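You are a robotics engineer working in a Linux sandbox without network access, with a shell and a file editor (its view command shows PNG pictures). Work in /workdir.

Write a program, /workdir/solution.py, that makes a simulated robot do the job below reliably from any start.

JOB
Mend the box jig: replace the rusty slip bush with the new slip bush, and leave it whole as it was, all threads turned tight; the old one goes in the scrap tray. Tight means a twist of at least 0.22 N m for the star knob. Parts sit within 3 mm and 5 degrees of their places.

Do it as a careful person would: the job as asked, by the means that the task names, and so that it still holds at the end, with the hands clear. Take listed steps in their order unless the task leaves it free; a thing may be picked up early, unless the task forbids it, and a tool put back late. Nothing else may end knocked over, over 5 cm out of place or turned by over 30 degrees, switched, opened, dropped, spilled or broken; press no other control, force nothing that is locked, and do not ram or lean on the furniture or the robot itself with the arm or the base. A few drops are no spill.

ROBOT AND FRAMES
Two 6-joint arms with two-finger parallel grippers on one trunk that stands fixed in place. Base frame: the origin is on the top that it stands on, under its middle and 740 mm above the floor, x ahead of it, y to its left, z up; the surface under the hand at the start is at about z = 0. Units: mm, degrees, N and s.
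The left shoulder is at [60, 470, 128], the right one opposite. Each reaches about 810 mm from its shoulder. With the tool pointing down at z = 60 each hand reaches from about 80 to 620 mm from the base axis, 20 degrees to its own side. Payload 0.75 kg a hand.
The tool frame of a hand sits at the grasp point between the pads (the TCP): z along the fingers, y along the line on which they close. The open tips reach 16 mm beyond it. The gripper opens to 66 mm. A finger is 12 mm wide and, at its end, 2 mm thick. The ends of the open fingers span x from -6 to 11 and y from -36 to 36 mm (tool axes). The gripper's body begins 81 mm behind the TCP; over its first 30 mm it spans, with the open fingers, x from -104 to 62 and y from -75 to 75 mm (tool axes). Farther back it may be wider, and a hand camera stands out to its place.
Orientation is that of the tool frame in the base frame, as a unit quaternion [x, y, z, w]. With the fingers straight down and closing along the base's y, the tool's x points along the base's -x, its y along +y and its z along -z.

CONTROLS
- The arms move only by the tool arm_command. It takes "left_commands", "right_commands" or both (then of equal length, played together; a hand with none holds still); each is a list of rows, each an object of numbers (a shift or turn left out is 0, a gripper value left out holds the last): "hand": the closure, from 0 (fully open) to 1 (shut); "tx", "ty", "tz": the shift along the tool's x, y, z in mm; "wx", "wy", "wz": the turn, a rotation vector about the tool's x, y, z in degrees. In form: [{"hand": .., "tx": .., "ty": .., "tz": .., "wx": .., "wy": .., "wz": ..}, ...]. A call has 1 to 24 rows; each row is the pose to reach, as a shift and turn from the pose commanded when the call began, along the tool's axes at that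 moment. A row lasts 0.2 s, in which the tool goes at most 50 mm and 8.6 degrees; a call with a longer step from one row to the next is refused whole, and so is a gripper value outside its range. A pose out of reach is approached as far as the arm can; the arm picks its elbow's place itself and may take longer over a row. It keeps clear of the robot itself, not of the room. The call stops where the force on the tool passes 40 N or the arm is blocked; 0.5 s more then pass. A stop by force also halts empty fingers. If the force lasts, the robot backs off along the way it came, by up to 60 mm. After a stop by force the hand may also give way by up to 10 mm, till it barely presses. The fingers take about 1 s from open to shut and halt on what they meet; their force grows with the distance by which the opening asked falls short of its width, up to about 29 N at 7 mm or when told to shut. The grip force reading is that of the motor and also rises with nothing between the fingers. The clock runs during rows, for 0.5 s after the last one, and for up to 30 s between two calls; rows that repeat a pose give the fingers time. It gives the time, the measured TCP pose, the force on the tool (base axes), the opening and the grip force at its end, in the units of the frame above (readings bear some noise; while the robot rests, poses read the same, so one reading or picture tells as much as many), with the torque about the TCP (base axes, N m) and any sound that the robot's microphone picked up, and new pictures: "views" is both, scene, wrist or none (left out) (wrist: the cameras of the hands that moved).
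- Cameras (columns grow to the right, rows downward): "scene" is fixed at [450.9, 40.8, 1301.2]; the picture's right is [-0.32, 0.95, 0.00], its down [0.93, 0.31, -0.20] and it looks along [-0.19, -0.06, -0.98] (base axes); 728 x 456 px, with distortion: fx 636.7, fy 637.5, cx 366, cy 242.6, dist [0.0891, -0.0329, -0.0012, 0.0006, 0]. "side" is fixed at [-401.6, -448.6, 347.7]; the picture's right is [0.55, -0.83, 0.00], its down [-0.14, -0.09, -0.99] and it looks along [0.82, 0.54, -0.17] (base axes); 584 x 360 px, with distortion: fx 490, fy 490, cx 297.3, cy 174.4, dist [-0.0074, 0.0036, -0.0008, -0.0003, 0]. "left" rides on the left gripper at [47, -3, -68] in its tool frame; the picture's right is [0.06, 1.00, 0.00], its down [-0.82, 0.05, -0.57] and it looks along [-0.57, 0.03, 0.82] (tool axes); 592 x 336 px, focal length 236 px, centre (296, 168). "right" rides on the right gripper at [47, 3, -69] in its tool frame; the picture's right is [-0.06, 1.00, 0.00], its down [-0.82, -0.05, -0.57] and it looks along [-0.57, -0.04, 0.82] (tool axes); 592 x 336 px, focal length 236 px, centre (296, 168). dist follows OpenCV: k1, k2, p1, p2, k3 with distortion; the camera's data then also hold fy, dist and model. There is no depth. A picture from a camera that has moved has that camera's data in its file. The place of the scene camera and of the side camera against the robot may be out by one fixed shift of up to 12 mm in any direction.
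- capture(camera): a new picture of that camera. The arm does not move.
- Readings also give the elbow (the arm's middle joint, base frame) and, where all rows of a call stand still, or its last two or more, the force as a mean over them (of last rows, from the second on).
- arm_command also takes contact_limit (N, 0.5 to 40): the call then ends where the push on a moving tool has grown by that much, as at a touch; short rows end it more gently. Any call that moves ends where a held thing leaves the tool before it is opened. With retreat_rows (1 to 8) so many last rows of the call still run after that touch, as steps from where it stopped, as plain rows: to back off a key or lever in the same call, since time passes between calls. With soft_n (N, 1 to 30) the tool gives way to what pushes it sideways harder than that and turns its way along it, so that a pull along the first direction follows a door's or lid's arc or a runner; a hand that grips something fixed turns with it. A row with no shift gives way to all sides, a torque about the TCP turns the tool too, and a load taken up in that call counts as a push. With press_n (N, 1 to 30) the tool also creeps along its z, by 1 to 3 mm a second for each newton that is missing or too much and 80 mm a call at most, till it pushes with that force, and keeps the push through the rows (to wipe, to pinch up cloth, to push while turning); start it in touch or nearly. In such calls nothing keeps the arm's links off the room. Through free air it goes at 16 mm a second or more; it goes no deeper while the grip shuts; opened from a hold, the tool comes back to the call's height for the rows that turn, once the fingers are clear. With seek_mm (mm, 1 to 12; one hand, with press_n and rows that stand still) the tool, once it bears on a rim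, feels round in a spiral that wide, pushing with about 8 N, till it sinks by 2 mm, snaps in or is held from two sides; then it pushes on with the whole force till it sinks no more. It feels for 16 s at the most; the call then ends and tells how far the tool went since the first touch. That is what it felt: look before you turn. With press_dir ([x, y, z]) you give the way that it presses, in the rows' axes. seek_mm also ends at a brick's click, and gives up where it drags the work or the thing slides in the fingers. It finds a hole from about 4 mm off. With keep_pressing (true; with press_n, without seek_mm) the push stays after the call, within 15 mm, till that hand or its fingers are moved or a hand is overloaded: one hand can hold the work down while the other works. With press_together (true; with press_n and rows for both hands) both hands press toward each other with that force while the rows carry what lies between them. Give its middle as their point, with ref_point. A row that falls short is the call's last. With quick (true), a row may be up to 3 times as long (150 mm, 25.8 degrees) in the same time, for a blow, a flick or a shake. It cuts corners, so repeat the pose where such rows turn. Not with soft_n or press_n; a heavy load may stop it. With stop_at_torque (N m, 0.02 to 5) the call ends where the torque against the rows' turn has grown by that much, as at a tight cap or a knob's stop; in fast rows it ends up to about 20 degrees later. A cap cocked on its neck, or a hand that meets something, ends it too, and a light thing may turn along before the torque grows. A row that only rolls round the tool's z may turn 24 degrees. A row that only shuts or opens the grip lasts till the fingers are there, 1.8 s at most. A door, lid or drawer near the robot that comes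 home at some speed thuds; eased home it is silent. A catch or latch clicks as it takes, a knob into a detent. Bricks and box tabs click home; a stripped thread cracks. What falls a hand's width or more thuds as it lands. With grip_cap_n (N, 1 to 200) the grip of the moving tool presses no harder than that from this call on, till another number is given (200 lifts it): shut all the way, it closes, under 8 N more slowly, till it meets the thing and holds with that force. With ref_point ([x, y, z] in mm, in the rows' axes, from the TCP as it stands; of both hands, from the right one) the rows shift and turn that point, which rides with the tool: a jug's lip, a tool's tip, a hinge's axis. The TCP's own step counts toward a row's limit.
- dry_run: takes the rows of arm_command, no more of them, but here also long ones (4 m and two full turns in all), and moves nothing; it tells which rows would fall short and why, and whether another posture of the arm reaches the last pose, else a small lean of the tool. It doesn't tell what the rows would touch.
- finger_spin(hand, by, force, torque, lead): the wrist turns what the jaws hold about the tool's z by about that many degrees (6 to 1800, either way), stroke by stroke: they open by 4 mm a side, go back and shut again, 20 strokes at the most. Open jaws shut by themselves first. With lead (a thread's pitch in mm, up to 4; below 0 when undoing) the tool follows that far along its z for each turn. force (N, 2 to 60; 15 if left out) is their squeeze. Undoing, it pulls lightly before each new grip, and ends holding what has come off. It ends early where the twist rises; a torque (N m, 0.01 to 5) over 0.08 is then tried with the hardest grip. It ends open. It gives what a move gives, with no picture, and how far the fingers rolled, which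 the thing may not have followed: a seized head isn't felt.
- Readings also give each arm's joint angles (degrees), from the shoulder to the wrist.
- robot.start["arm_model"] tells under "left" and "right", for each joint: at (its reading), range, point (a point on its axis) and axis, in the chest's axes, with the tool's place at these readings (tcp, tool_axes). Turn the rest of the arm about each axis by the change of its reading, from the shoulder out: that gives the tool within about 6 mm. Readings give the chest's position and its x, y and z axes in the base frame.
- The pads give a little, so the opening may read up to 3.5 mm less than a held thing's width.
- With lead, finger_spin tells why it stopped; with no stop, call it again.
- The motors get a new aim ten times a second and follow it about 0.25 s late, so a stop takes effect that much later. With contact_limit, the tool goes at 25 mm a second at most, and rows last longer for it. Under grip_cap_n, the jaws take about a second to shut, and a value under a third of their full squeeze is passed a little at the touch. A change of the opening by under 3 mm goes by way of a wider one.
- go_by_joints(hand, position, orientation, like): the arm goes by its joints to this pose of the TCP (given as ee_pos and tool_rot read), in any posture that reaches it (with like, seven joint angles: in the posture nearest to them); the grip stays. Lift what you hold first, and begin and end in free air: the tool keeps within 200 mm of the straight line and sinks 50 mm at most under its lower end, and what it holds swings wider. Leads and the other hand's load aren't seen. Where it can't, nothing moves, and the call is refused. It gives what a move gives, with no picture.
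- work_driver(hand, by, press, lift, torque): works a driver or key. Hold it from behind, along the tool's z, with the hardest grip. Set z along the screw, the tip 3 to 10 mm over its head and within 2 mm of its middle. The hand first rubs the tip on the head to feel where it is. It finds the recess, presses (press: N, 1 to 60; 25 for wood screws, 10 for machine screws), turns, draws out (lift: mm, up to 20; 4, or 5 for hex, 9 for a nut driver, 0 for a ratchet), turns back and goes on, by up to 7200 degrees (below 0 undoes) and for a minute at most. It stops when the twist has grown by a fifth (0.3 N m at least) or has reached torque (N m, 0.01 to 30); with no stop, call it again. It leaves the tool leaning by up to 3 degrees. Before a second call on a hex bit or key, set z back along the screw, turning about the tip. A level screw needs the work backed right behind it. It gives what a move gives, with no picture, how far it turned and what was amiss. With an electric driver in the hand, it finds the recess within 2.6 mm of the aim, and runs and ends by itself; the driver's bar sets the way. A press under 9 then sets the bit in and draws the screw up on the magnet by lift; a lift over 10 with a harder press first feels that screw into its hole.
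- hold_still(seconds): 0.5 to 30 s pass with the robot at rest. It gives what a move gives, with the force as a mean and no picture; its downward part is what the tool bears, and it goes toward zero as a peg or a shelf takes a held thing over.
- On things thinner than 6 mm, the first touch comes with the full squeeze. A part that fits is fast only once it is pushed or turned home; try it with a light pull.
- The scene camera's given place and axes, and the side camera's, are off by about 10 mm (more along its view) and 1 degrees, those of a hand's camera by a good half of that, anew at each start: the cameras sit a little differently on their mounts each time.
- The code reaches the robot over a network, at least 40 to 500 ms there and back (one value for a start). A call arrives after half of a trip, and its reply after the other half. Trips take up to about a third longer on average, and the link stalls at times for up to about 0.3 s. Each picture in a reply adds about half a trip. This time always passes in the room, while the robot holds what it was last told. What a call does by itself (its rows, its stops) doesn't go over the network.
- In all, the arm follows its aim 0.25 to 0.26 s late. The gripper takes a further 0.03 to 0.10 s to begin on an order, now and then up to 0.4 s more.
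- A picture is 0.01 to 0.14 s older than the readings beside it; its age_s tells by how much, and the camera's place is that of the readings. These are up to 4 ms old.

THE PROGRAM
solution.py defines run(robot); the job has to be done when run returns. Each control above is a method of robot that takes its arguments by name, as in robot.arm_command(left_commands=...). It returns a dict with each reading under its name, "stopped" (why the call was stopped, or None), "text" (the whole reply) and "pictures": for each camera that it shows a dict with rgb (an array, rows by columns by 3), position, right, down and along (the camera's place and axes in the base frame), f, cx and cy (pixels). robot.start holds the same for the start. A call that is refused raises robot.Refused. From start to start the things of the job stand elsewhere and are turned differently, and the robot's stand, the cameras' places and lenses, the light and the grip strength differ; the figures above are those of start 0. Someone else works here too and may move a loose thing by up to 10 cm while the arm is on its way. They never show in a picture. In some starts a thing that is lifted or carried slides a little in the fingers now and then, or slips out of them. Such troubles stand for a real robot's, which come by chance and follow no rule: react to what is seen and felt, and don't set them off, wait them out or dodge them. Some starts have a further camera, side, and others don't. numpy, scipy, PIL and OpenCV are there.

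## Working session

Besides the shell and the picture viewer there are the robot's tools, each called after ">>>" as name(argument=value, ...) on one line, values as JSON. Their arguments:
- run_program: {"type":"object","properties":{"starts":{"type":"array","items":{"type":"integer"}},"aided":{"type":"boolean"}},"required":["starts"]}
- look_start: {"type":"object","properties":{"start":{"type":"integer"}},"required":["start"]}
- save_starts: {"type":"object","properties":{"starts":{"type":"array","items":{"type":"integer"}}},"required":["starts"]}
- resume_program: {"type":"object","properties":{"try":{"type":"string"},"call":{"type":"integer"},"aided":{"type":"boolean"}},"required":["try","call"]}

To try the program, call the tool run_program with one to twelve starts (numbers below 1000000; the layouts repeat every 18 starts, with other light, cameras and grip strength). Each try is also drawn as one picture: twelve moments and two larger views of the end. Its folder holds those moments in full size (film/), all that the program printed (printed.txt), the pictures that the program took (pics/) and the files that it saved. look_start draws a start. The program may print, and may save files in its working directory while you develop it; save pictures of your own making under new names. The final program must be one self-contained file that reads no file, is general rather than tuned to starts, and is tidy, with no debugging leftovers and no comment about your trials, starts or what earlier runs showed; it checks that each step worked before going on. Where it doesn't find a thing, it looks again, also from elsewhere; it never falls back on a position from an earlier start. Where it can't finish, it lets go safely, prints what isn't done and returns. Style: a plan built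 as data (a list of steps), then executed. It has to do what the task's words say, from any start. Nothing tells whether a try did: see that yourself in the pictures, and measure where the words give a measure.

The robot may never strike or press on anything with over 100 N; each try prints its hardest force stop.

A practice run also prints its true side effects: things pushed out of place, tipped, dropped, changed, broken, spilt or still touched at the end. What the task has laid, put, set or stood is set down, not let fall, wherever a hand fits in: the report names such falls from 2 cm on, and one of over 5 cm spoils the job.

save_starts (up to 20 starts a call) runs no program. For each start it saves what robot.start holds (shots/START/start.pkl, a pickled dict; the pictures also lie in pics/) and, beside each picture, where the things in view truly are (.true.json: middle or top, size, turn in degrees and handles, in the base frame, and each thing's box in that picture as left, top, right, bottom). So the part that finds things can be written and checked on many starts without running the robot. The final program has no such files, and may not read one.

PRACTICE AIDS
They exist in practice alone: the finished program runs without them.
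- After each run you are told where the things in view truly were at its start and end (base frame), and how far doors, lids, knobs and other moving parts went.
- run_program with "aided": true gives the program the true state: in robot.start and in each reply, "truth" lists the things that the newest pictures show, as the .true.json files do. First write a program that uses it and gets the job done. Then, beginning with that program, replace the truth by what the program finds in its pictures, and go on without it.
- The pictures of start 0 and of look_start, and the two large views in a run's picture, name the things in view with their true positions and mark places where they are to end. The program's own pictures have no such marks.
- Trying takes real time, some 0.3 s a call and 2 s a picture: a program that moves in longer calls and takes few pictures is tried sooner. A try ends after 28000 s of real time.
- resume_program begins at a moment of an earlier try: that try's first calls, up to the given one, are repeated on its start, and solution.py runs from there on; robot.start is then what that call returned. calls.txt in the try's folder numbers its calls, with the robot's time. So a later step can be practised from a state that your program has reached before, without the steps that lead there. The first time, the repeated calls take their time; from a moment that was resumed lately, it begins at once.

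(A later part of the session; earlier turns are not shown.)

```bash
cd /workdir/dev; cat p3_arm.py
```

```text
# ---------------------------------------------------------------- arms

JOINTS = [0, 1, 3, 4, 5, 6]     # the third of the seven readings is no joint
FULL_OPENING = 66.0
ROW_NAMES = ("tx", "ty", "tz", "wx", "wy", "wz")


class Trouble(Exception):
    """A step did not come off."""


def pointing_down(position, yaw=0.0):
    """Fingers down; at yaw 0 they close along y, and the camera is on the robot's side."""
    return pose(position, turn(Z, yaw)[:3, :3] @ np.diag([-1.0, 1.0, -1.0]))


def finger_edges(opening):
    """The outline of both fingers near their tips, as the hand's camera sees it."""
    points, tangents = [], []
    for side in (-1, 1):
        corners = np.array([(13.34, 12.27, -8.7), (8.66, 0.32, 16.3), (-1.13, -0.14, 15.2), (-10.39, 2.46, -9.8)])
        corners = (corners + Y * opening / 2) * (1, side, 1)
        for a, b, shares in zip(corners, corners[1:], (np.linspace(0, 0.9, 30), np.linspace(0.15, 0.85, 10),
                                                        np.linspace(0.08, 1.2, 30))):
            points.append(a + (b - a) * shares[:, None])
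            tangents.append(np.tile(unit(b - a) * side, (len(shares), 1)))
    points = np.concatenate(points)
    return Edges(points, np.concatenate(tangents), np.tile(-unit(np.ones(3)), (len(points), 1)))


FINGER_HULL = np.array([(8.7, 0, 16.3), (8.7, 0.5, 16.3), (-1.1, 0, 15.2), (13.3, 12.3, -8.7), (-10.4, 2.4, -9.8),
                        (17, 22, -28), (-20, 5, -36), (20, 60, -42), (-20, 60, -42)])


class Arm:
    """One arm: its kinematics, the play in its joints, and where its tool truly is."""

    def __init__(self, link, side):
        self.link, self.side = link, side
        model, chest = link.last["arm_model"][side], np.array(link.last["chest position"])
        self.home = pose(model["tcp"] + chest, Rotation.from_matrix(np.transpose(model["tool_axes"])).as_matrix())
        self.signs = np.r_[np.ones(5), np.sign(self.home[:3, 2] @ model["axis"][-1])]   # the roll counts clockwise
        self.zero, self.ranges = np.array(model["at"])[JOINTS] * self.signs, np.array(model["range"])[JOINTS]
        self.points = np.array(model["point"])[JOINTS] + chest
        self.axes = unit(np.array(model["axis"])[JOINTS]) * self.signs[:, None]
        self.shoulder = self.points[1]
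        self.aim = None                     # the pose last commanded, while that is known
        self.closure = 0.0
        self.way = np.zeros(6)              # the way in which each joint last went
        self.play_trim = np.zeros((2, 6))
        self.error = np.zeros(9)            # of the six joint readings and of the arm's place
        self.error_spread = np.diag(np.array([1.5, 1, 1, 2.5, 2.5, 2.5, 15, 15, 4]) ** 2)
        self.calibrated = False
        self.mount = None                   # the camera in the tool's frame

    # Readings

    @property
    def reading(self):
        last = self.link.last
        return pose(last[self.side + "_ee_pos"], Rotation.from_quat(last[self.side + "_tool_rot"]).as_matrix())

    @property
    def joints(self):
        return self.solve(self.reading, np.array(self.link.last[self.side + "_joint angles"])[JOINTS] * self.signs)

    @property
    def opening(self):
        return self.link.last[self.side + "_opening"]

    @property
    def torque(self):
        """The twist against a clockwise roll, the wrist's friction included."""
        return -self.reading[:3, 2] @ self.link.last[self.side + "_torque"]

    @property
    def upthrust(self):
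        return self.link.last[self.side + "_wrist_force"][2]

    @property
    def tool(self):
        return self.true_pose(self.joints)

    # Kinematics

    def forward(self, joints):
        """The tool's pose, and how it changes with each joint."""
        rotations = Rotation.from_rotvec(self.axes * (joints - self.zero)[:, None], degrees=True).as_matrix()
        frame, axes, points = np.eye(4), [], []
        for axis, point, rotation in zip(self.axes, self.points, rotations):
            axes.append(frame[:3, :3] @ axis)
            points.append(carry(frame, point))
            frame = frame @ pose(point - rotation @ point, rotation)
        frame = frame @ self.home
        return frame, np.r_[np.radians(np.cross(axes, frame[:3, 3] - points)).T, np.transpose(axes)]

    def true_pose(self, joints):
        return shift(*self.error[6:]) @ self.forward(joints + self.error[:6])[0]

    def solve(self, goal, joints):
        joints = np.array(joints, float)
        for _ in range(40):
            frame, slopes = self.forward(joints)
            change = np.linalg.solve(slopes.T @ slopes + 1e-5 * np.eye(6), slopes.T @ gap(goal, frame))
            joints += change / max(1, np.abs(change).max() / 15)
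            if np.abs(change).max() < 1e-3:
                break
        return joints

    def joints_for(self, goal, seed):
        return self.solve(shift(*-self.error[6:]) @ goal, seed + self.error[:6]) - self.error[:6]

    def to_wrist(self, goal):
        return carry(goal, (0, 0, -200)) - self.shoulder - self.error[6:]

    def posture_for(self, goal, spare=5):
        """The joints, elbow up and forearm unrolled, that reach a true pose with room to spare."""
        away = self.to_wrist(goal)
        if norm(away) > 603 - spare or norm(away[:2]) < 105 + 5 * spare:
            return None
        waist = np.degrees(np.arctan2(away[1], away[0])) * self.axes[0, 2]
        straight = self.forward(np.array([waist, 10, 85, 0, 85, 0]))[0]
        roll = untwist(inverse(straight) @ goal)[5]
        joints = self.joints_for(goal, np.array([waist, 10, 85, 0, 85, roll]))
        joints[5] = wrapped(joints[5])
        inside = (joints > self.ranges[:, 0] + spare) & (joints < self.ranges[:, 1] - spare)
        return joints if inside.all() and joints[4] > 10 and norm(gap(goal, self.true_pose(joints))) < 0.5 else None

    def within_reach(self, goal):
        """The pose, drawn towards the shoulder if it is too far off."""
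        for _ in range(60):
            away = self.to_wrist(goal)
            if norm(away) < 594:
                break
            goal = shift(*-3 * unit(away * (1, 1, 0))) @ goal
        return goal

    def line(self, start, end, pace):
        """Poses on the straight line between two postures, each with a posture close to it."""
        first, last = self.true_pose(start)[:3, 3], self.true_pose(end)[:3, 3]
        count = int(max(norm(last - first) / pace, np.abs(end - start).max() / 7.5)) + 1
        for share in np.arange(1, count + 1) / count:
            blend = start + share * (end - start)
            yield pose(first + share * (last - first), self.true_pose(blend)[:3, :3]), blend

    def path_through(self, goals, pace):
        """Joint postures along straight lines, the wrist rolling the way that its range allows."""
        path = [self.joints]
        for goal in goals:
            end = self.posture_for(goal, spare=1)
            if end is None:
                raise Trouble(f"a place is out of the {self.side} hand's reach")
            path += [self.joints_for(*step) for step in self.line(path[-1], end, pace)]
        return path

    def learn_pose(self, true_tool, spread):
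        """Update the errors of the readings from a tool pose that a picture shows, with its spread in tool axes."""
        self.error_spread += np.diag(np.array([0.1] * 6 + [0.7] * 3) ** 2)
        slopes = np.c_[self.forward(self.joints + self.error[:6])[1], np.eye(6)[:, :3]]
        axes = np.kron(np.eye(2), true_tool[:3, :3])
        noise = axes @ spread @ axes.T + np.diag(np.array([0.12] * 3 + [0.1] * 3) ** 2)
        gain = self.error_spread @ slopes.T @ np.linalg.inv(slopes @ self.error_spread @ slopes.T + noise)
        self.error += gain @ gap(true_tool, self.tool)
        self.error_spread -= gain @ slopes @ self.error_spread

    # Motion

    def lead(self, joints, way):
        """How far a command must lie beyond the joints to move them that way; 0 is at rest."""
        reach = norm(self.forward(joints)[0][:2, 3] - self.shoulder[:2])
        back, forth = self.play_trim + [(-0.12, -0.0055 * reach, -0.9, -0.1, -0.3, -0.2),
                                        (0.18, 0.0, 0.05, 0.1, 0.35, 0.3)]
        return (back + forth) / 2 + way * (forth - back) / 2

    def slack_aim(self):
        """The command under which the arm rests where it is, and presses on nothing."""
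        joints = self.joints
        return self.forward(joints + self.lead(joints, 0))[0]

    def take_aim(self):
        """Learn the commanded pose, by commanding the one at which the arm rests."""
        aim = self.slack_aim()
        try:
            self.link.call("go_by_joints", hand=self.side, position=aim[:3, 3].tolist(),
                           orientation=Rotation.from_matrix(aim[:3, :3]).as_quat().tolist(),
                           like=list(self.link.last[self.side + "_joint angles"]))
        except Trouble:
            aim = self.reading
        self.aim, self.way = aim, np.zeros(6)

    def send(self, aims, **options):
        """Command a run of poses; tells whether it went through without a stop."""
        poses, last = [], self.aim
        for aim in aims:
            step = gap(aim, last)
            count = int(max(norm(step[:3]) / 48, norm(step[3:]) / 8.4)) + 1
            poses += [moved(last, step * k / count) for k in range(1, count + 1)]
            last = aim
        for first in range(0, len(poses), 24):
            part = poses[first:first + 24]
            rows = [dict(zip(ROW_NAMES, untwist(inverse(self.aim) @ p).tolist()), hand=self.closure) for p in part]
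            reply = self.link.call("arm_command", **{self.side + "_commands": rows}, **options)
            self.aim = part[-1]
            if reply["stopped"]:
                self.aim = None
                return False
        return True

    def move(self, *goals, pace=35.0, free=True, **options):
        """Take the tool in straight lines through true poses, leading each joint by its play."""
        if self.aim is None:
            self.take_aim()
        path = self.path_through(goals, pace)
        aims, mark = [], path[0]
        for joints in path[1:]:
            going = np.abs(joints - mark) > (0.02, 0.04, 0.06, 0.08, 0.08, 0.15)
            self.way, mark = np.where(going, np.sign(joints - mark), self.way), np.where(going, joints, mark)
            aims.append(self.forward(joints + self.lead(joints, self.way))[0])
        if not self.send(aims + aims[-1:], **options):
            return False
        if free and norm(gap(goals[-1], self.tool)[:3]) < 5:
            short = np.clip(path[-1] - self.joints, -0.5, 0.5)
            self.play_trim = np.clip(self.play_trim + 0.25 * short * np.array([self.way < 0, self.way > 0]), -0.6, 0.6)
        return True

    def settle(self, goal, within, pace=12.0):
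        """Move, and correct until the tool rests close to the goal; tells whether the way was free."""
        for _ in range(4):
            if not self.move(goal, pace=pace) or self.bears_above(goal):
                return False
            miss = gap(goal, self.tool)
            if norm(miss[:2]) < within and abs(miss[2]) < 2.5 * within and norm(miss[3:]) < 1:
                break
        return True

    def relax(self):
        if self.aim is None:
            self.take_aim()
        self.way = np.zeros(6)
        self.send([self.slack_aim()] * 2)

    def bears_above(self, goal):
        return self.tool[2, 3] > goal[2, 3] + 2.5 and self.upthrust > 7 or self.upthrust > 15

    def roll(self, angle, pace=24.0, advance=0.0, **options):
        """Turn the wrist about the fingers' axis, clockwise as seen from behind them."""
        if self.aim is None:
            self.take_aim()
        count = min(24, int(abs(angle) / pace) + 1)
        rows = [dict(wz=angle * k / count, tz=advance * k / count, hand=self.closure) for k in range(1, count + 1)]
        reply = self.link.call("arm_command", **{self.side + "_commands": rows + rows[-1:][:24 - count]}, **options)
        self.aim = None if reply["stopped"] else self.aim @ turn(Z, angle) @ shift(z=advance)
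        return not reply["stopped"]

    def seek(self, force):
        """Feel round for a hole under the part in the hand, and push it in."""
        down = (self.tool[:3, :3].T @ -Z).tolist()
        self.link.call("arm_command", **{self.side + "_commands": [dict(hand=self.closure)] * 3},
                       press_n=force, press_dir=down, seek_mm=3)
        self.aim = None

    def set_fingers(self, opening, **options):
        if self.aim is None:
            self.take_aim()
        self.closure = float(np.clip(1 - opening / FULL_OPENING, 0, 1))
        self.send([self.aim] * 2, **options)

    # Sight

    def look(self):
        """A new picture from this hand, with its camera's true pose and the fingers masked."""
        view = View(self.link.call("capture", camera=self.side)["pictures"][self.side])
        if self.mount is not None:
            view.camera = self.tool @ self.mount
            for side in (-1, 1):
                hull = (FINGER_HULL + Y * self.opening / 2) * (1, side, 1)
                pixels = view.project(carry(inverse(self.mount), hull))
                pixels = np.clip(pixels[np.isfinite(pixels).all(1)], -9000, 9000)
                cv2.fillConvexPoly(view.hidden, cv2.convexHull(np.round(pixels).astype(np.int32)), 1)
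            view.hidden = cv2.dilate(view.hidden, np.ones((7, 7), np.uint8))
        return view

    def find_mount(self):
        """Work out how the camera sits on the hand from where it sees the fingertips."""
        view, edges = self.look(), finger_edges(self.opening)
        tool = inverse(view.camera) @ self.reading
        frames = tool @ twists(grid(span(16, 1.6), span(12, 1.5), span(18, 2), [0], [0], [0]))
        fit = view.fit(lambda _: edges, frames[view.rank(edges, frames, 2.5).argmax()],
                       (6, 6, 6, 0.5, 0.5, 0.5), (6, 4, 2.5, 1.5))
        if fit.support > 0.85:
            self.mount = inverse(fit.pose)
        return self.mount is not None


class Link:
    """The robot, with its latest readings."""

    def __init__(self, robot):
        self.robot, self.last = robot, dict(robot.start)

    def call(self, name, **arguments):
        try:
            reply = getattr(self.robot, name)(**arguments)
        except self.robot.Refused as refusal:
            raise Trouble(f"{name} was refused: {refusal}") from refusal
        self.last.update(reply)
        return reply
```

```bash
cd /workdir/dev; cat p4_things.py
```

```text
# ---------------------------------------------------------------- things

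BUSH_ROW = (-72.0, -32.0, 32.0, 72.0)       # along the jig, from its stud
PINS = (-104.4, 104.4)
PITCH, THREAD_LENGTH = 1.25, 7.5
UPRIGHT = np.eye(4)
RESTING = (8, 8, 2, 0.5, 0.5, 15)           # the doubt about a thing that rests on the level
TUMBLED = (8, 8, 12, 15, 15, 15)            # and about one that rests anyhow
LIKELY, SURE = 0.3, 0.47                    # likenesses: worth a close look, and beyond doubt

Sighting = namedtuple("Sighting", "merit place")
by_merit = attrgetter("merit")


@dataclass(eq=False)
class Thing:
    """Something to be found; its frame has z up, and lies under its middle."""
    name: str
    shape: list
    colour: tuple
    half_size: tuple        # of its patch of colour, seen from above
    level: float            # the height of that patch
    rests: tuple            # the poses in which it lies still, each with the turn after which it looks alike


@dataclass(eq=False)
class Part(Thing):
    """A thing to be handled."""
    width: float            # between the pads
    waist: float            # the height at which the pads take it
    pad_offset: float       # of its axis along the tool's x
    across: tuple           # the tool's turns about that axis
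    period: float           # the turn about its axis that makes no difference
    seat_level: float
    entry: float            # how far above its seat it meets the hole or the stud
    leeway: float           # how far the tool may lean from its axis when it is fitted

    @property
    def middle(self):
        return Z * self.shape[-1].high / 2


def bush(name, colour):
    shape = [Prism(circle(8), 0, 18, colour, [(4,)]), Prism(circle(12), 18, 34.9, colour),
             Prism(circle(10.75), 34.9, 36, colour, [(5.25,)])]
    rests = ((UPRIGHT, 0), (shift(-22, 0, 12) @ turn(Y, 90), 360), (shift(z=36) @ turn(Y, 180), 0))
    return Part(name, shape, colour, (12, 12), 26, rests, 23, 27.5, 3, (0,), 1, 44, 18, 36)


def star(corners=60):
    angles = np.arange(corners) * 2 * np.pi / corners
    return circle(1, corners=corners) * (16.75 + 2.75 * np.cos(5 * angles))[:, None]


def bar_shape(foot):
    holes = [(6.35, 0, y) for y in BUSH_ROW] + [(3.1, 0, y) for y in PINS] + [(4.7, 0, 0)]
    return [Prism(rectangle(11, 113.8), foot, foot + 10, BLACK, holes)]


def jig_shape(empty=None, barred=True):
    """The jig with its bushes, but for one empty hole, and with or without its bar."""
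    shape = [Prism(rectangle(60, 130), 0, 10, RED),
             Prism(rectangle(30, 117.6), 43.2, 62, GREY, [] if empty is None else [(8.15, 0, empty)])]
    shape += [Prism(rectangle(30, 15, 0, y), 10, 43, RED, traced=False) for y in (-100, 100)]
    shape += [Prism(circle(11.7, 0, y), 62, 80, METAL, [(5.2, 0, y)], traced=not barred)
              for y in BUSH_ROW if y != empty]
    shape += [Prism(circle(radius, 0, y, 12), 90 if barred else 62, top, METAL, traced=False)
              for radius, y, top in ((3, PINS[0], 95), (4, 0, 100), (3, PINS[1], 95))]
    return shape + bar_shape(80) if barred else shape


OLD, NEW = bush("rusty slip bush", RUST), bush("new slip bush", METAL)
BAR = Part("keeper bar", bar_shape(0), BLACK, (11, 114), 8, ((UPRIGHT, 180),), 22, 11, 3, (90, 270), 360, 80, 20, 0)
KNOB = Part("star knob", [Prism(circle(9.7), 0, 6, METAL, [(4.3,)]), Prism(star(), 6, 24, BLUE, [(4.3,)])],
            BLUE, (16, 16), 18,
            ((UPRIGHT, 72), (shift(z=24) @ turn(Y, 180), 72),
             *((shift(-15, 0, 17.1) @ turn(Y, 90) @ turn(Z, spin), 360) for spin in (18, -18))),
            33.5, 16, 0, (0, 36), 72, 90, 10, 0)
TRAY = Thing("scrap tray", [Prism(rectangle(53, 73), 0, 35, YELLOW, hollow=True)],
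             YELLOW, (53, 73), 18, ((UPRIGHT, 180),))
JIG = Thing("jig", jig_shape() + [Prism(circle(19.5), 90, 114, BLUE, traced=False)],
            RED, (60, 130), 10, ((UPRIGHT, 180),))


def posture(place):
    """0 for a part that stands upright, 1 for one that lies, 2 for one on its head."""
    return int(round(angle_between(place[:3, 2], Z) / 90))


def spun_like(part, place, other):
    """Of the poses in which a part looks the same at this place, the one that is turned most like the other."""
    spin = yaw_of(inverse(place) @ other)
    return place @ turn(Z, spin - wrapped(spin, part.period))


def grips(part, place, target, leeway):
    """Poses of the tool on a part, with their costs; they lean about half way from its posture to the target's."""
    halfway = 45 * (posture(place) + posture(target))
    turns = part.across + (18, 54) * (part is KNOB and posture(place) == 1)
    for offset, across, way in product(sorted(span(leeway, 12), key=abs), turns, (1, -1) if halfway % 180 else (1,)):
        grip = shift(z=part.waist) @ turn(Z, across) @ turn(Y, way * (halfway + offset)) @ pointing_down((0, 0, 0))
        yield grip @ shift(-part.pad_offset, 0, -12 if posture(place) == 2 else -8), 0.12 * abs(offset)
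        if halfway == offset == 0 and part is not BAR:
            yield grip @ shift(-part.pad_offset, 0, -13), 4


def tumbles(part):
    """Turns that cover the ways in which a fallen part may have come to rest."""
    if part is BAR:
        return [turn(X, pitch) @ turn(Y, roll) for pitch, roll in grid(span(30, 10), np.arange(-60, 91, 30))]
    return [turn(Z, yaw) @ turn(Y, tilt) @ turn(Z, spin) for tilt in range(0, 181, 30)
            for yaw in np.linspace(0, 360, int(1 + 11.5 * np.sin(np.radians(tilt))), endpoint=False)
            for spin in range(0, part.period, 24)]


def wide_parts(cells, radius):
    """The cells of a map that a disc reaches while it stays inside a patch, whose small holes do not count."""
    depth = ndimage.distance_transform_edt(ndimage.binary_closing(cells, np.ones((5, 5)))) * CELL
    return ndimage.distance_transform_edt(depth <= radius) * CELL <= radius if depth.max() > radius else depth < 0


def patches(shown, crowded, allowed, half_size):
    """The allowed places and turns at which an oblong best covers shown cells, with no crowded ones around it."""
    reach = span(norm(np.array(half_size)) + 16, CELL)
    offsets = grid(reach, reach)
    yaws = np.arange(-90, 90, 5.0) if half_size[0] != half_size[1] else np.zeros(1)

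    def share(cells, stamp):
        weights = (stamp / stamp.sum()).reshape(len(reach), -1)
        return cv2.filter2D(cells.astype(np.float32), -1, weights, borderType=cv2.BORDER_CONSTANT).ravel()

    scores = []
    for yaw in yaws:
        beyond = (np.abs(offsets @ turn(Z, yaw)[:2, :2]) - half_size).max(1)
        scores.append(share(shown, beyond <= 0) * (1 - share(crowded, (beyond > 5) & (beyond <= 16))) ** 2)
    best, turns = np.max(scores, 0) * allowed.ravel(), yaws[np.argmax(scores, 0)]
    least = max(0.1, 0.25 * best.max())
    for _ in range(8 if len(yaws) == 1 else 3):
        cell = best.argmax()
        if best[cell] > least:
            yield shift(*CELLS[cell]) @ turn(Z, turns[cell])
        best[norm(CELLS - CELLS[cell]) < 2.5 * half_size[0]] = 0


def coloured_spots(view, thing, floors, ignored=False):
    """Spots at which a thing's colour shows, on a map of the heights at which it may rest."""
    own = view.colours[thing.colour]
    for floor in np.unique(floors[np.isfinite(floors)]):
        shown, counted, foreign = (view.plan(mask, floor + thing.level) for mask in (own, own > ignored, ~view.ground))
        narrow, allowed = ~wide_parts(shown, thing.half_size[0] + 10), floors == floor
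        if (counted & narrow & allowed).any():
            crowded = np.maximum(shown, 0.5 * foreign) * narrow
            for spot in patches(counted & narrow, crowded, allowed, thing.half_size):
                yield lifted(spot, floor)


def knob_face_agrees(view, frame):
    """Tells whether the knob's end face has its colour: blue on top, and steel below."""
    facing = unit(inverse(frame)[:3, 3] - KNOB.middle)[2]
    ring = view.project(carry(frame, raised(circle(7.2), 24 * (facing > 0))))
    return abs(facing) < 0.35 or (view.read(view.colours[BLUE], ring).mean() > 0.6) == (facing > 0)


def likeness(view, thing, fit):
    """From 0 to 1, how well a fit explains the edges and the colours that a picture shows."""
    if fit.count < 12:
        return 0.0
    cover, clear = view.cover(thing.shape, fit.pose), view.hidden == 0
    inside = (cv2.erode(cover, np.ones((5, 5), np.uint8)) > 0) & clear
    width = 2 * int(5 * view.focal[0] / max(fit.pose[2, 3], 50)) + 1
    around = (cv2.dilate(cover, np.ones((width, width), np.uint8)) > cover) & clear
    if inside.sum() < 20 or around.sum() < 20:
        return 0.0
    own = view.colours[thing.colour]
    ground = view.ground & ~own
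    filled = min(1.0, own[inside].mean() / 0.3) * np.sqrt(1 - ground[inside].mean())
    if thing is KNOB and not knob_face_agrees(view, fit.pose):
        filled *= 0.4
    return fit.support * min(1.0, fit.count / 65) * filled * (0.7 + 0.3 * ground[around].mean())


def fit_resting(view, thing, spot, rest, slide, sweep, doubt, tries):
    """Fit a thing that rests near a spot, sliding and turning it on the level."""
    pivot = inverse(view.camera) @ spot
    blur = max(1.2, 1.2 * view.focal[0] / norm(pivot[:3, 3]))
    steps = grid(span(slide, 3), span(slide, 3), [0], [0], [0], span(sweep, min(8, 300 / thing.half_size[1] / 1.5)))
    return view.locate(thing.shape, pivot @ rest, doubt, steps, pivot, blur=blur, tries=tries)


def streak(view, spot, yaws):
    """The sighting of a steel bush that lies: its flanks mirror the bench, but its back shows as a grey streak."""
    points = grid([0], span(16, 2), np.arange(-5, 42, 2))
    template = np.maximum(np.abs(points[:, 1]) - np.where(points[:, 2] < 18, 6, 9), np.abs(points[:, 2] - 18) - 18) < 1
    grey = cv2.GaussianBlur(view.colours[METAL].astype(np.float32), (0, 0), 1)
    lying, _ = NEW.rests[1]
    for steps in ((span(12, 3), span(12, 3), yaws), (span(3, 1), span(3, 1), span(10, 2.5))):
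        spots = spot @ twists(grid(steps[0], steps[1], [0], [0], [0], steps[2]))
        seen = view.sample(grey, view.project(carry(inverse(view.camera) @ spots @ lying, points)))
        agreement = unit(seen - seen.mean(1, keepdims=True)) @ unit(template - template.mean())
        spot = spots[agreement.argmax()]
    pixels = view.project(carry(inverse(view.camera) @ spot @ lying, points[template]))
    clear = (view.contains(pixels) & (view.read(view.hidden, pixels) == 0)).mean()
    return Sighting(2.5 * (agreement.max() - 0.6) * clear ** 2, spot @ lying)


def sighting(view, thing, fit):
    return Sighting(likeness(view, thing, fit), view.camera @ fit.pose)


def tumbled(view, part, spot):
    """The sighting of a part that is near a spot, turned anyhow."""
    centre = inverse(view.camera) @ lifted(spot, min(15, part.level))
    blur = max(1.2, 1.5 * view.focal[0] / norm(centre[:3, 3]))
    pivots = centre @ twists(grid(span(9, 3), span(9, 3), [0], [0], [0], span(6, 3) if part is BAR else [0]))
    ranked = []
    for rest in tumbles(part):
        rest = rest @ shift(*-part.middle)
        edges = view.visible_edges(part.shape, centre @ rest, np.zeros_like(view.hidden))
        if len(edges.points) > 12:
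            scores = view.rank(edges, pivots @ rest, blur)
            ranked.append((scores.max(), pivots[scores.argmax()], rest))
    fits = [view.locate(part.shape, pivot @ rest, TUMBLED, None, pivot)
            for _, pivot, rest in sorted(ranked, key=lambda entry: -entry[0])[:10]]
    return max((sighting(view, part, fit) for fit in fits), key=by_merit, default=Sighting(0.0, spot))


def rather(plain, unusual):
    """The plain sighting, unless the unusual one is clearly better."""
    return unusual if unusual.merit > plain.merit + 0.08 else plain


def track(view, thing, last):
    """The sighting of a thing that is still about where it was."""
    spot = shift(*carry(last, Z * thing.level / 2))
    best = rather(*(sighting(view, thing, fit_resting(view, thing, spot, inverse(spot) @ last, 6, 0, doubt, 2))
                    for doubt in (RESTING, TUMBLED)))
    if thing is NEW and posture(last) == 1:
        heading = np.degrees(np.arctan2(last[1, 2], last[0, 2]))
        return max(best, streak(view, shift(*carry(last, 22 * Z) - 12 * Z), heading + span(12, 12)), key=by_merit)
    return best


def track_seated(view, part, last):
    """The sighting of a part on the jig, by as much of it as stands above the plate."""
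    shown = replace(part, shape=[prism for prism in part.shape if part.seat_level + prism.low >= 62])
    spot, sweep = shift(*last[:3, 3]), 36 * (part is KNOB)
    fit = fit_resting(view, shown, spot, inverse(spot) @ last, 3, sweep, (2, 2, 4, 1, 1, 15 if sweep else 1), 3)
    return Sighting(fit.support * (likeness(view, shown, fit) > 0.2), view.camera @ fit.pose)


def search(view, thing, spots, doubt=RESTING):
    """Sightings of a thing that rests near some spots, one way or another; the likeliest first."""
    best, oblong = [], thing.half_size[0] != thing.half_size[1]
    for spot in spots:
        found = [streak(view, spot, np.arange(0, 360, 15))] if thing is NEW else []
        for rest, period in thing.rests:
            yaws = np.arange(0, period, 45) if period == 360 else [0]
            slide, sweep = max(12, 0.35 * thing.half_size[0]), 6 if oblong else period / len(yaws) / 2
            fits = [fit_resting(view, thing, spot @ turn(Z, yaw), rest, slide, sweep, doubt, 3 if len(yaws) == 1 else 1)
                    for yaw in yaws]
            found += [sighting(view, thing, fit) for fit in fits]
        best.append(max(found, key=by_merit))
    return sorted(best, key=by_merit, reverse=True)


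# ---------------------------------------------------------------- room to move

def surface(shape, frame):
    return carry(frame, np.concatenate([prism.surface for prism in shape]))


def outside_box(points, low, high):
    return np.maximum(np.subtract(low, points), points - high).max(1)


def room_for_hand(tool, obstacles, closed, opened):
    """The gaps that are left around the fingers, over their travel, and around the rest of the hand."""
    points = carry(inverse(tool), obstacles[norm(obstacles - carry(tool, (0, 0, -90))) < 210])
    x, y, back = points[:, 0], np.abs(points[:, 1]), 16 - points[:, 2]
    fingers = np.max([-back, back - 97, closed / 2 - y, y - opened / 2 - 2 - 0.42 * back,
                      x - 9 - 0.19 * back, -1 - 0.38 * back - x], 0)
    body = np.minimum(outside_box(points, (-104, -75, -210), (62, 75, -81)),
                      outside_box(points, (30, -20, -81), (62, 20, -52)))
    lowest = carry(tool, np.r_[grid((-104, 62), (-75, 75), [-81]), grid([62], (-20, 20), [-52])])[:, 2].min()
    return fingers.min(initial=99), body.min(initial=lowest)


def room_on_way(tool, obstacles, opening, load):
    """The least gap around the hand, and around the points of its load, which are in the tool's frame."""
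    room = min(room_for_hand(tool, obstacles, 0, opening))
    if load is None:
        return min(room, tool[2, 3] - 16)
    near = carry(inverse(tool), obstacles[norm(obstacles - tool[:3, 3]) < 160])
    return min(room, outside_box(near, load.min(0), load.max(0)).min(initial=carry(tool, load)[:, 2].min()))


def route(arm, goal, obstacles, load):
    """The stops on a short way to a pose that leaves room for the hand and its load."""
    def rooms(tools):
        return np.array([room_on_way(tool, obstacles, arm.opening, load) for tool in tools])

    stops, postures, above = [arm.tool, goal], [arm.joints, arm.posture_for(goal, spare=1)], []
    if postures[1] is None:
        raise Trouble(f"a place is out of the {arm.side} hand's reach")
    for end, aside, rise in product((0, 1), np.r_[[(0, 0)], circle(80, corners=8)], (0, 20, 45, 80, 130, 190)):
        stop = arm.within_reach(shift(*aside, rise) @ stops[end])
        joints = arm.posture_for(stop, spare=2)
        if joints is not None and rooms([stop])[0] > 8:
            if norm(gap(stop, stops[end])[:2]) < 0.3 * rise:
                above.append((end, len(stops)))
            stops.append(stop)
            postures.append(joints)

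    # Legs are checked only once they lie on the best way; straight up from either end is always free.
    points, rolls = np.array(stops)[:, :3, 3], np.array(postures)[:, 5]
    costs = 1.3 * (norm(points[:, None] - points) + 0.3 * np.abs(rolls[:, None] - rolls) + 25)
    checked = np.zeros(costs.shape, bool)
    for a, b in above:
        checked[a, b] = checked[b, a] = True
    for _ in range(300):
        lengths, before = dijkstra(costs, indices=1, return_predecessors=True)
        if not np.isfinite(lengths[0]):
            break
        way = [0]
        while way[-1] != 1:
            way.append(before[way[-1]])
        legs = [leg for leg in zip(way, way[1:]) if not checked[leg]]
        if not legs:
            return [stops[number] for number in way[1:]]
        for a, b in legs:
            room = rooms(tool for tool, _ in arm.line(postures[a], postures[b], 15))
            squeeze = (np.maximum(18 - room, 0) ** 2).sum() if room.min() > 2 else np.inf
            costs[a, b] = costs[b, a] = costs[a, b] / 1.3 + squeeze
            checked[a, b] = checked[b, a] = True
    raise Trouble(f"there is no clear way for the {arm.side} hand")


def footprint(frame, half_x, half_y):
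    """The cells of the bench under an oblong."""
    return (np.abs(carry(inverse(frame), raised(CELLS, 0))[:, :2]) < (half_x, half_y)).all(1).reshape(PLAN_SIZE)


def cell_of(points):
    index = np.round((points[:, :2] - CELLS[0]) / CELL).astype(int)
    return np.ravel_multi_index(index.T, PLAN_SIZE, mode="clip")


def near_to(points, distance):
    """The cells of the bench that lie within a distance of some points, as seen from above."""
    unmarked = np.ones(len(CELLS), bool)
    unmarked[cell_of(points)] = False
    return ndimage.distance_transform_edt(unmarked.reshape(PLAN_SIZE)) * CELL <= distance


class Bench:
    """Where the bench is bare, and how high the things stand that are no part of the job."""

    def __init__(self, shoulders):
        self.camera_rise = 0.0      # by how much the fixed camera is higher than it says
        self.bare = np.zeros(PLAN_SIZE, bool)
        self.tall = np.zeros(PLAN_SIZE, bool)
        self.standing = np.zeros((0, 3))
        robot = [Prism(circle(46), 0, 50, BLACK), Prism(circle(26), 50, 600, BLACK)]
        for x, y, _ in shoulders:
            robot += [Prism(circle(115, x - 45, y), 0, 20, BLACK), Prism(circle(65, x - 20, y), 20, 160, BLACK)]
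        self.robot = surface(robot, UPRIGHT)
        self.under_robot = near_to(self.robot, 8)

    def learn(self, view, known):
        """Map the bench from a picture, but for the pixels of known things."""
        pieces, _ = ndimage.label(ndimage.binary_opening(view.plan(view.colours[WOOD], 0), np.ones((4, 4))))
        self.bare |= (pieces > 0) & (np.bincount(pieces.ravel())[pieces] > (90 / CELL) ** 2)
        lit = view.plan(~view.colours[BLACK] & (known == 0), 0) & ~self.bare & ~self.under_robot
        wide = ndimage.binary_opening(ndimage.binary_closing(lit, np.ones((9, 9))) & ~self.bare, np.ones((14, 14)))
        clutter = ndimage.binary_dilation(wide, iterations=2) & ~self.bare

        # The small things are low; the wide ones may rise as steeply as the leaflet does from its foot.
        pieces, _ = ndimage.label(clutter)
        self.tall = clutter & (np.bincount(pieces.ravel())[pieces] > (140 / CELL) ** 2)
        heights = np.where(self.tall, np.minimum(2.1 * CELL * ndimage.distance_transform_edt(~self.bare), 270), 22)
        clutter[::2], clutter[:, ::2] = False, False
        self.standing = np.c_[CELLS[clutter.ravel()], heights[clutter]]

    def floors(self):
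        """The bench's height in the cells in which a loose thing may be."""
        beyond = ((CELLS[:, 0] < -70) | (CELLS[:, 0] > 500)).reshape(PLAN_SIZE)
        return np.where(ndimage.binary_dilation(self.tall, iterations=3) | self.under_robot | beyond, np.nan, 0.0)
```

```bash
cd /workdir/dev; sed -n 1,340p p5_job.py
```

```text
# ---------------------------------------------------------------- the job

Hold = namedtuple("Hold", "arm part grip")      # grip: the tool's pose in the part's frame
Option = namedtuple("Option", "merit place")
Choice = namedtuple("Choice", "merit arm grip place")
NO_OPTION = Option(-np.inf, None)
COMFORT = 20.0                                  # the merit of a pose with all the room that is wanted
STROKE = 288.0                                  # a whole number of the knob's ten gripping faces
SNUG, TIGHT = 0.1, 0.32                         # twists on the knob in N m, beyond its free running


class Job:
    """What is known of the bench, and the skills that the plan's steps are made of."""

    def __init__(self, robot):
        self.link = Link(robot)
        self.arms = [Arm(self.link, side) for side in ("right", "left")]
        self.arm = self.arms[0]         # the one at work
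        self.bench = Bench([arm.shoulder for arm in self.arms])
        self.jig = None
        self.hole = 0.0                 # where along the jig the rusty bush was found
        self.places = {}                # where each thing was last seen or put
        self.seated = {OLD, BAR, KNOB}
        self.hold = None
        self.lost_at = None             # where a thing was last missed
        self.free_running = []          # the torques read while the knob ran freely

    # The jig and what is around it

    def seat_of(self, part):
        return self.jig @ shift(0, self.hole if part in (OLD, NEW) else 0, part.seat_level)

    def jig_as_it_is(self, but=None):
        seated = self.seated - {but}
        return jig_shape(None if seated & {OLD, NEW} else self.hole, BAR in seated)

    def obstacles(self, but=None):
        in_hand = self.hold.part if self.hold else None
        things = [surface(thing.shape, place) for thing, place in self.places.items() if thing not in (but, in_hand)]
        jig = [] if self.jig is None else [surface(self.jig_as_it_is(but), self.jig)]
        standing = self.bench.standing
        if but in self.places and but is not in_hand:
            standing = standing[norm(standing[:, :2] - self.places[but][:2, 3]) > 20]
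        return np.concatenate([self.bench.robot, standing] + jig + things)

    def spots(self, part, towards):
        """Free places on the bench for a part: first those near a point, and well away from the robot's post."""
        free = self.bench.bare & ~near_to(self.obstacles(but=part), 12) & (CELLS[:, 0] > 0).reshape(PLAN_SIZE)
        depth = (ndimage.distance_transform_edt(free) * CELL).ravel()
        length = part.half_size[1] - part.half_size[0]
        cells = np.flatnonzero(depth > part.half_size[0] + (14 if length else 26))
        found = []
        remoteness = norm(CELLS[cells] - towards[:2]) + 2 * np.maximum(170 - norm(CELLS[cells]), 0)
        for cell in cells[np.argsort(remoteness)][::4]:
            if len(found) < 16 and all(norm(CELLS[cell] - spot[:2, 3]) > 45 for spot in found):
                for yaw in (0, 20, -20, 45, -45, 65, -65) if length else (0,):
                    spot = shift(*CELLS[cell]) @ turn(Z, yaw)
                    if depth[cell_of(carry(spot, span(length, 6)[:, None] * Y))].min() > part.half_size[0] + 8:
                        found.append(spot)
                        break
        return found

    # Seeing

    def look(self):
        """A picture from the hand at work, whose errors are learnt anew where the jig is in it."""
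        arm = self.arm
        view = arm.look()
        hidden = view.hidden.copy()
        if self.hold:
            hidden |= view.cover(self.hold.part.shape, inverse(self.hold.grip @ arm.mount))
        if KNOB in self.seated:
            hidden |= view.cover([Prism(circle(20), 90, 122, BLUE)], inverse(view.camera) @ self.jig)
        searches = [((2.5, 2.5, 2.5, 0.5, 0.5, 0.5), None),
                    ((4, 4, 4, 1, 1, 1), grid(span(9, 3), span(9, 3), span(4, 4), [0], [0], [0]))]
        if not arm.calibrated:
            searches = [((15, 15, 15, 3, 3, 3), grid(span(56, 4), span(56, 4), span(12, 12), [0], [0], span(6, 3)))]
        for doubt, steps in searches:
            fit = view.locate(self.jig_as_it_is(), inverse(view.camera) @ self.jig, doubt, steps,
                              inverse(arm.mount) if arm.calibrated else None, hidden, blur=2.5)
            if fit.support > 0.66 and fit.count > (110 if arm.calibrated else 250):
                spread = 12 * np.linalg.inv(fit.firmness) if arm.calibrated else np.zeros((6, 6))
                if np.diag(spread)[:3].max() > 2 ** 2:
                    break
                for _ in range(1 if arm.calibrated else 2):
                    arm.learn_pose(self.jig @ inverse(arm.mount @ fit.pose), spread)
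                view.camera, arm.calibrated = arm.tool @ arm.mount, True
                break
        return view

    def overview(self):
        """A picture from the fixed camera, with both arms out of its way."""
        for arm in self.arms:
            self.park(arm)
        view = View(self.link.call("capture", camera="scene")["pictures"]["scene"])
        view.camera = lifted(view.camera, self.bench.camera_rise)
        return view

    def sightings(self, view, thing):
        """Where in a picture a loose thing may be, on the bench or fallen on something; the likeliest place first."""
        floors = self.bench.floors()
        if thing is TRAY:
            return search(view, thing, coloured_spots(view, thing, floors))
        if TRAY in self.places:
            floors[footprint(self.places[TRAY], *TRAY.half_size)] = 4
        floors[footprint(self.jig, 60, 130)] = 10
        floors[footprint(self.jig, 30, 118)] = 62
        if BAR in self.seated or thing is BAR:
            floors[footprint(self.jig, 14, 114)] = 90
        if thing is not NEW:
            return search(view, thing, coloured_spots(view, thing, floors))

        # Steel looks like the jig's plate, so there it is told by its edges alone.
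        steel = view.cover(self.jig_as_it_is()[1:], inverse(view.camera) @ self.jig)
        spots = list(coloured_spots(view, thing, np.where(floors < 62, floors, np.nan), steel))
        if self.lost_at is not None and norm(self.lost_at - self.jig[:3, 3]) < 150 and BAR not in self.seated:
            spots += [self.jig @ shift(x, self.hole + y, 62) for x in (-14, 14) for y in (-20, 0, 20)]
        return search(view, thing, spots)

    def note(self, thing, sightings, least):
        """Note the place of the best sighting, if it is good enough; tells whether it is."""
        merit, place = max(sightings, key=by_merit, default=Sighting(0, None))
        if merit > least:
            self.places[thing] = place
        return merit > least

    def sight(self, thing, least=LIKELY):
        """Look for a thing from where the hand is; tells whether it was seen."""
        view, last = self.look(), self.places[thing]
        if thing in self.seated:
            return self.note(thing, [track_seated(view, thing, last)], 0.42)
        still = track(view, thing, last)
        if still.merit > SURE:
            return self.note(thing, [still], SURE)
        return (self.note(thing, self.sightings(view, thing), max(SURE, still.merit + 0.15))
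                or self.note(thing, [still], least))

    def miss(self, thing, point):
        self.places.pop(thing, None)
        self.seated.discard(thing)
        self.lost_at = point * (1, 1, 0)

    def stand_over(self, point, height):
        """Bring the camera of a free hand over a point; tells whether one could get there."""
        for arm in sorted(self.arms, key=lambda arm: norm(arm.shoulder - point) + 120 * (arm is not self.arm)):
            if self.vantage(arm, point, height) is not None:
                self.use(arm)
                arm.set_fingers(FULL_OPENING)
                self.travel(self.vantage(arm, point, height))
                return True
        return False

    def views_of_bench(self):
        """Pictures from over the place of the latest loss, from the fixed camera, then from all over the bench."""
        middle = self.jig[:3, 3] if self.lost_at is None else self.lost_at
        if self.lost_at is not None and self.stand_over(middle, 210):
            yield self.look()
        yield self.overview()
        for point in sorted(grid((100, 220, 340), np.arange(-540, 400, 180), [0]), key=lambda p: norm(p - middle)):
            if self.stand_over(point, 210):
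                yield self.look()

    def fell_back(self, part):
        """Tells whether a part that was lost over its seat has dropped into it."""
        seat = lifted(self.seat_of(part), THREAD_LENGTH * (part is KNOB))
        if norm(self.lost_at[:2] - seat[:2, 3]) > 30 or not self.stand_over(seat[:3, 3], part.waist + 50):
            return False
        self.places[part] = seat
        self.seated.add(part)
        if not self.sight(part) or norm(gap(self.places[part], seat)[:3]) > 5:
            self.miss(part, self.lost_at)
        return part in self.seated

    def find(self, thing):
        """Seek a loose thing, and make sure of it by a close look."""
        if thing is not TRAY and self.lost_at is not None and self.fell_back(thing):
            return
        tried = []
        for view in self.views_of_bench():
            for merit, place in self.sightings(view, thing)[:4]:
                point = place[:3, 3]
                if merit > LIKELY and all(norm(point - other) > 25 for other in tried):
                    tried.append(point)
                    self.places[thing] = place
                    if self.stand_over(point, 90 + thing.half_size[1]) and self.sight(thing, SURE):
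                        self.lost_at = None
                        return
                    del self.places[thing]
        raise Trouble(f"the {thing.name} is nowhere to be seen")

    def check_load(self):
        if self.hold and self.arm.opening < 0.6 * self.hold.part.width:
            part, self.hold = self.hold.part, None
            self.miss(part, self.arm.tool[:3, 3])
            raise Trouble(f"the {part.name} has slipped out of the fingers")

    def see_grip(self):
        """See how the part sits in the hand."""
        self.check_load()
        arm, part, grip = self.hold
        view, pivot = self.look(), inverse(arm.mount) @ shift(part.pad_offset, 0, 8)
        view.hidden = cv2.erode(view.hidden, np.ones((17, 17), np.uint8))
        doubt = (2.5, 0.4, 2.5, 0.7, 4, 8 if part is KNOB else 0.7)
        fit = view.locate(part.shape, inverse(grip @ arm.mount), doubt, None, pivot)
        if fit.support < 0.68:
            steps = grid(span(14, 2), [0], span(10, 2), [0], span(28, 4), [0])
            other = view.locate(part.shape, inverse(grip @ arm.mount), doubt, steps, pivot)
            fit = other if other.support > fit.support + 0.1 else fit
        if fit.support > 0.45:
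            self.hold = Hold(arm, part, inverse(arm.mount @ fit.pose))

    # Moving

    def option(self, arm, part, grip, places, obstacles, rise, roll=0.0):
        """The best of some places, and of the turns about the part's axis, for a hand with this grip."""
        best = NO_OPTION
        for number, place in enumerate(places):
            step = 18 if posture(place) == 1 and part is KNOB else max(part.period, 15)
            for spin in np.arange(0, 360, step):
                tool = place @ turn(Z, spin) @ grip
                if abs(tool[2, 1]) > 0.14 or tool[2, 2] > -0.45:
                    continue
                fingers, body = room_for_hand(tool, obstacles, part.width, part.width + 16)
                stretch = norm(arm.to_wrist(lifted(tool, rise)))
                merit = min(fingers, 8) + 0.5 * min(body, 24) - 0.15 * max(0, stretch - 555) - 0.3 * number
                if min(fingers, body) < 0.5 or stretch > 595 or merit <= best.merit:
                    continue
                joints = arm.posture_for(tool)
                if joints is not None and arm.posture_for(lifted(tool, rise)) is not None:
                    merit -= 0.004 * abs(joints[5] - roll) + 0.1 * max(0, abs(joints[5] - roll) - 125, 35 - joints[4])
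                    best = max(best, Option(merit, place @ turn(Z, spin)), key=lambda option: option.merit)
            if best.merit > COMFORT - 1 - 0.3 * number:
                break
        return best

    def vantage(self, arm, point, height):
        """A pose above a point, or drawn back towards the shoulder, from which the hand's camera sees it."""
        obstacles, towards = self.obstacles(), unit((arm.shoulder - point) * (1, 1, 0))
        outward = np.degrees(np.arctan2(-towards[1], -towards[0]))
        for back in (0, 50, 100, 150, 200):
            for yaw in (0, outward, 90, -90, 180) if back < 60 else (outward,):
                tool = pointing_down(point + height * Z + back * towards, yaw)
                if arm.posture_for(tool) is not None and min(room_for_hand(tool, obstacles, 0, 66)) > 25:
                    return tool
        return None

    def travel(self, goal, arm=None):
        arm = arm or self.arm
        load = surface(self.hold.part.shape, inverse(self.hold.grip)) if self.hold and self.hold.arm is arm else None
        self.go(*route(arm, goal, self.obstacles(), load), arm=arm, pace=35 if load is None else 25)

    def go(self, *goals, arm=None, **options):
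        went = (arm or self.arm).move(*goals, **options)
        self.check_load()
        if not went:
            raise Trouble("a move was stopped: " + str(self.link.last["stopped"]))

    def settle(self, goal, within, pace=12.0):
        went = self.arm.settle(goal, within, pace)
        self.check_load()
        if not went:
            raise Trouble(f"the {self.arm.side} hand has met something on its way")

    def park(self, arm):
        outward = np.sign(arm.shoulder[1])
        rest = pointing_down(arm.shoulder + (260, 30 * outward, 160), -10 * outward)
        if norm(gap(rest, arm.tool)[:3]) > 60:
            self.travel(rest, arm)

    def use(self, arm):
        """Put one arm to work: the other stands back, and this one learns its errors from the jig."""
        for other in self.arms:
            if other is not arm:
                self.park(other)
        self.arm = arm
        for offset in ((-20, 0, 230), (-60, 40, 260), (-40, -40, 210), (-100, 0, 240)):
            if arm.calibrated:
                return
            if arm.mount is None:
                arm.find_mount()
            stance = self.vantage(arm, carry(self.jig, offset) * (1, 1, 0), offset[2])
            if stance is not None:
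                self.travel(stance)
                if arm.mount is not None or arm.find_mount():
                    self.look()
        if not arm.calibrated:
            raise Trouble(f"the {arm.side} hand's camera does not make out the jig")

    # Handling

    def choose(self, part, targets):
        """The arm and the grip with the most room, both at the part and at one of the targets."""
        obstacles, place, best = self.obstacles(but=part), self.places[part], Choice(-np.inf, None, None, None)
        rise = part.entry + 12
        for arm in sorted(self.arms, key=lambda arm: arm is not self.arm):
            for grip, cost in grips(part, place):
                cost += 3 * (arm is not self.arm)
                if best.merit >= 2 * COMFORT - 1 - cost:
                    continue
                here = self.option(arm, part, grip, [place], obstacles, rise)
                if here.place is not None:
                    there = self.option(arm, part, grip, targets, obstacles, rise)
                    if here.merit + there.merit - cost > best.merit:
                        best = Choice(here.merit + there.merit - cost, arm, grip, here.place)
        return best if best.arm else None

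    def pick(self, part, grip, place):
        """Close in on a part, looking again on the way; tells whether it was there to be taken."""
        arm, loose = self.arm, part not in self.seated
        arm.set_fingers(FULL_OPENING if loose else part.width + 16)
        self.travel(arm.within_reach(lifted(place @ grip, 65 if loose else part.entry + 12)))
        for height, within in ((24, 2.0), (0, 1.0)) if loose else ((0, 1.0),):
            if not self.sight(part):
                self.miss(part, place[:3, 3])
                return False
            seen = spun_like(part, self.places[part], place)
            if norm(gap(seen, place)[:3]) > 14 or norm(gap(seen, place)[3:]) > 20:
                return False
            place = seen
            if arm.opening > part.width + 18:
                arm.set_fingers(part.width + 16)
            self.settle(lifted(place @ grip, height), within)
        arm.set_fingers(0)
        if abs(arm.opening - part.width) > 4:
            self.let_go()
            return False
        self.lift_out(part, inverse(place) @ arm.tool)
        return True

    def lift_out(self, part, grip):
        arm, start = self.arm, self.arm.tool
        self.hold = Hold(arm, part, grip)
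        arm.move(lifted(start, part.entry + 14), pace=4, free=False, contact_limit=30)
        self.check_load()
        if part in self.seated and arm.tool[2, 3] < start[2, 3] + part.entry:
            self.go(start, pace=4, free=False)
            self.let_go()
            raise Trouble(f"the {part.name} does not come off")
```

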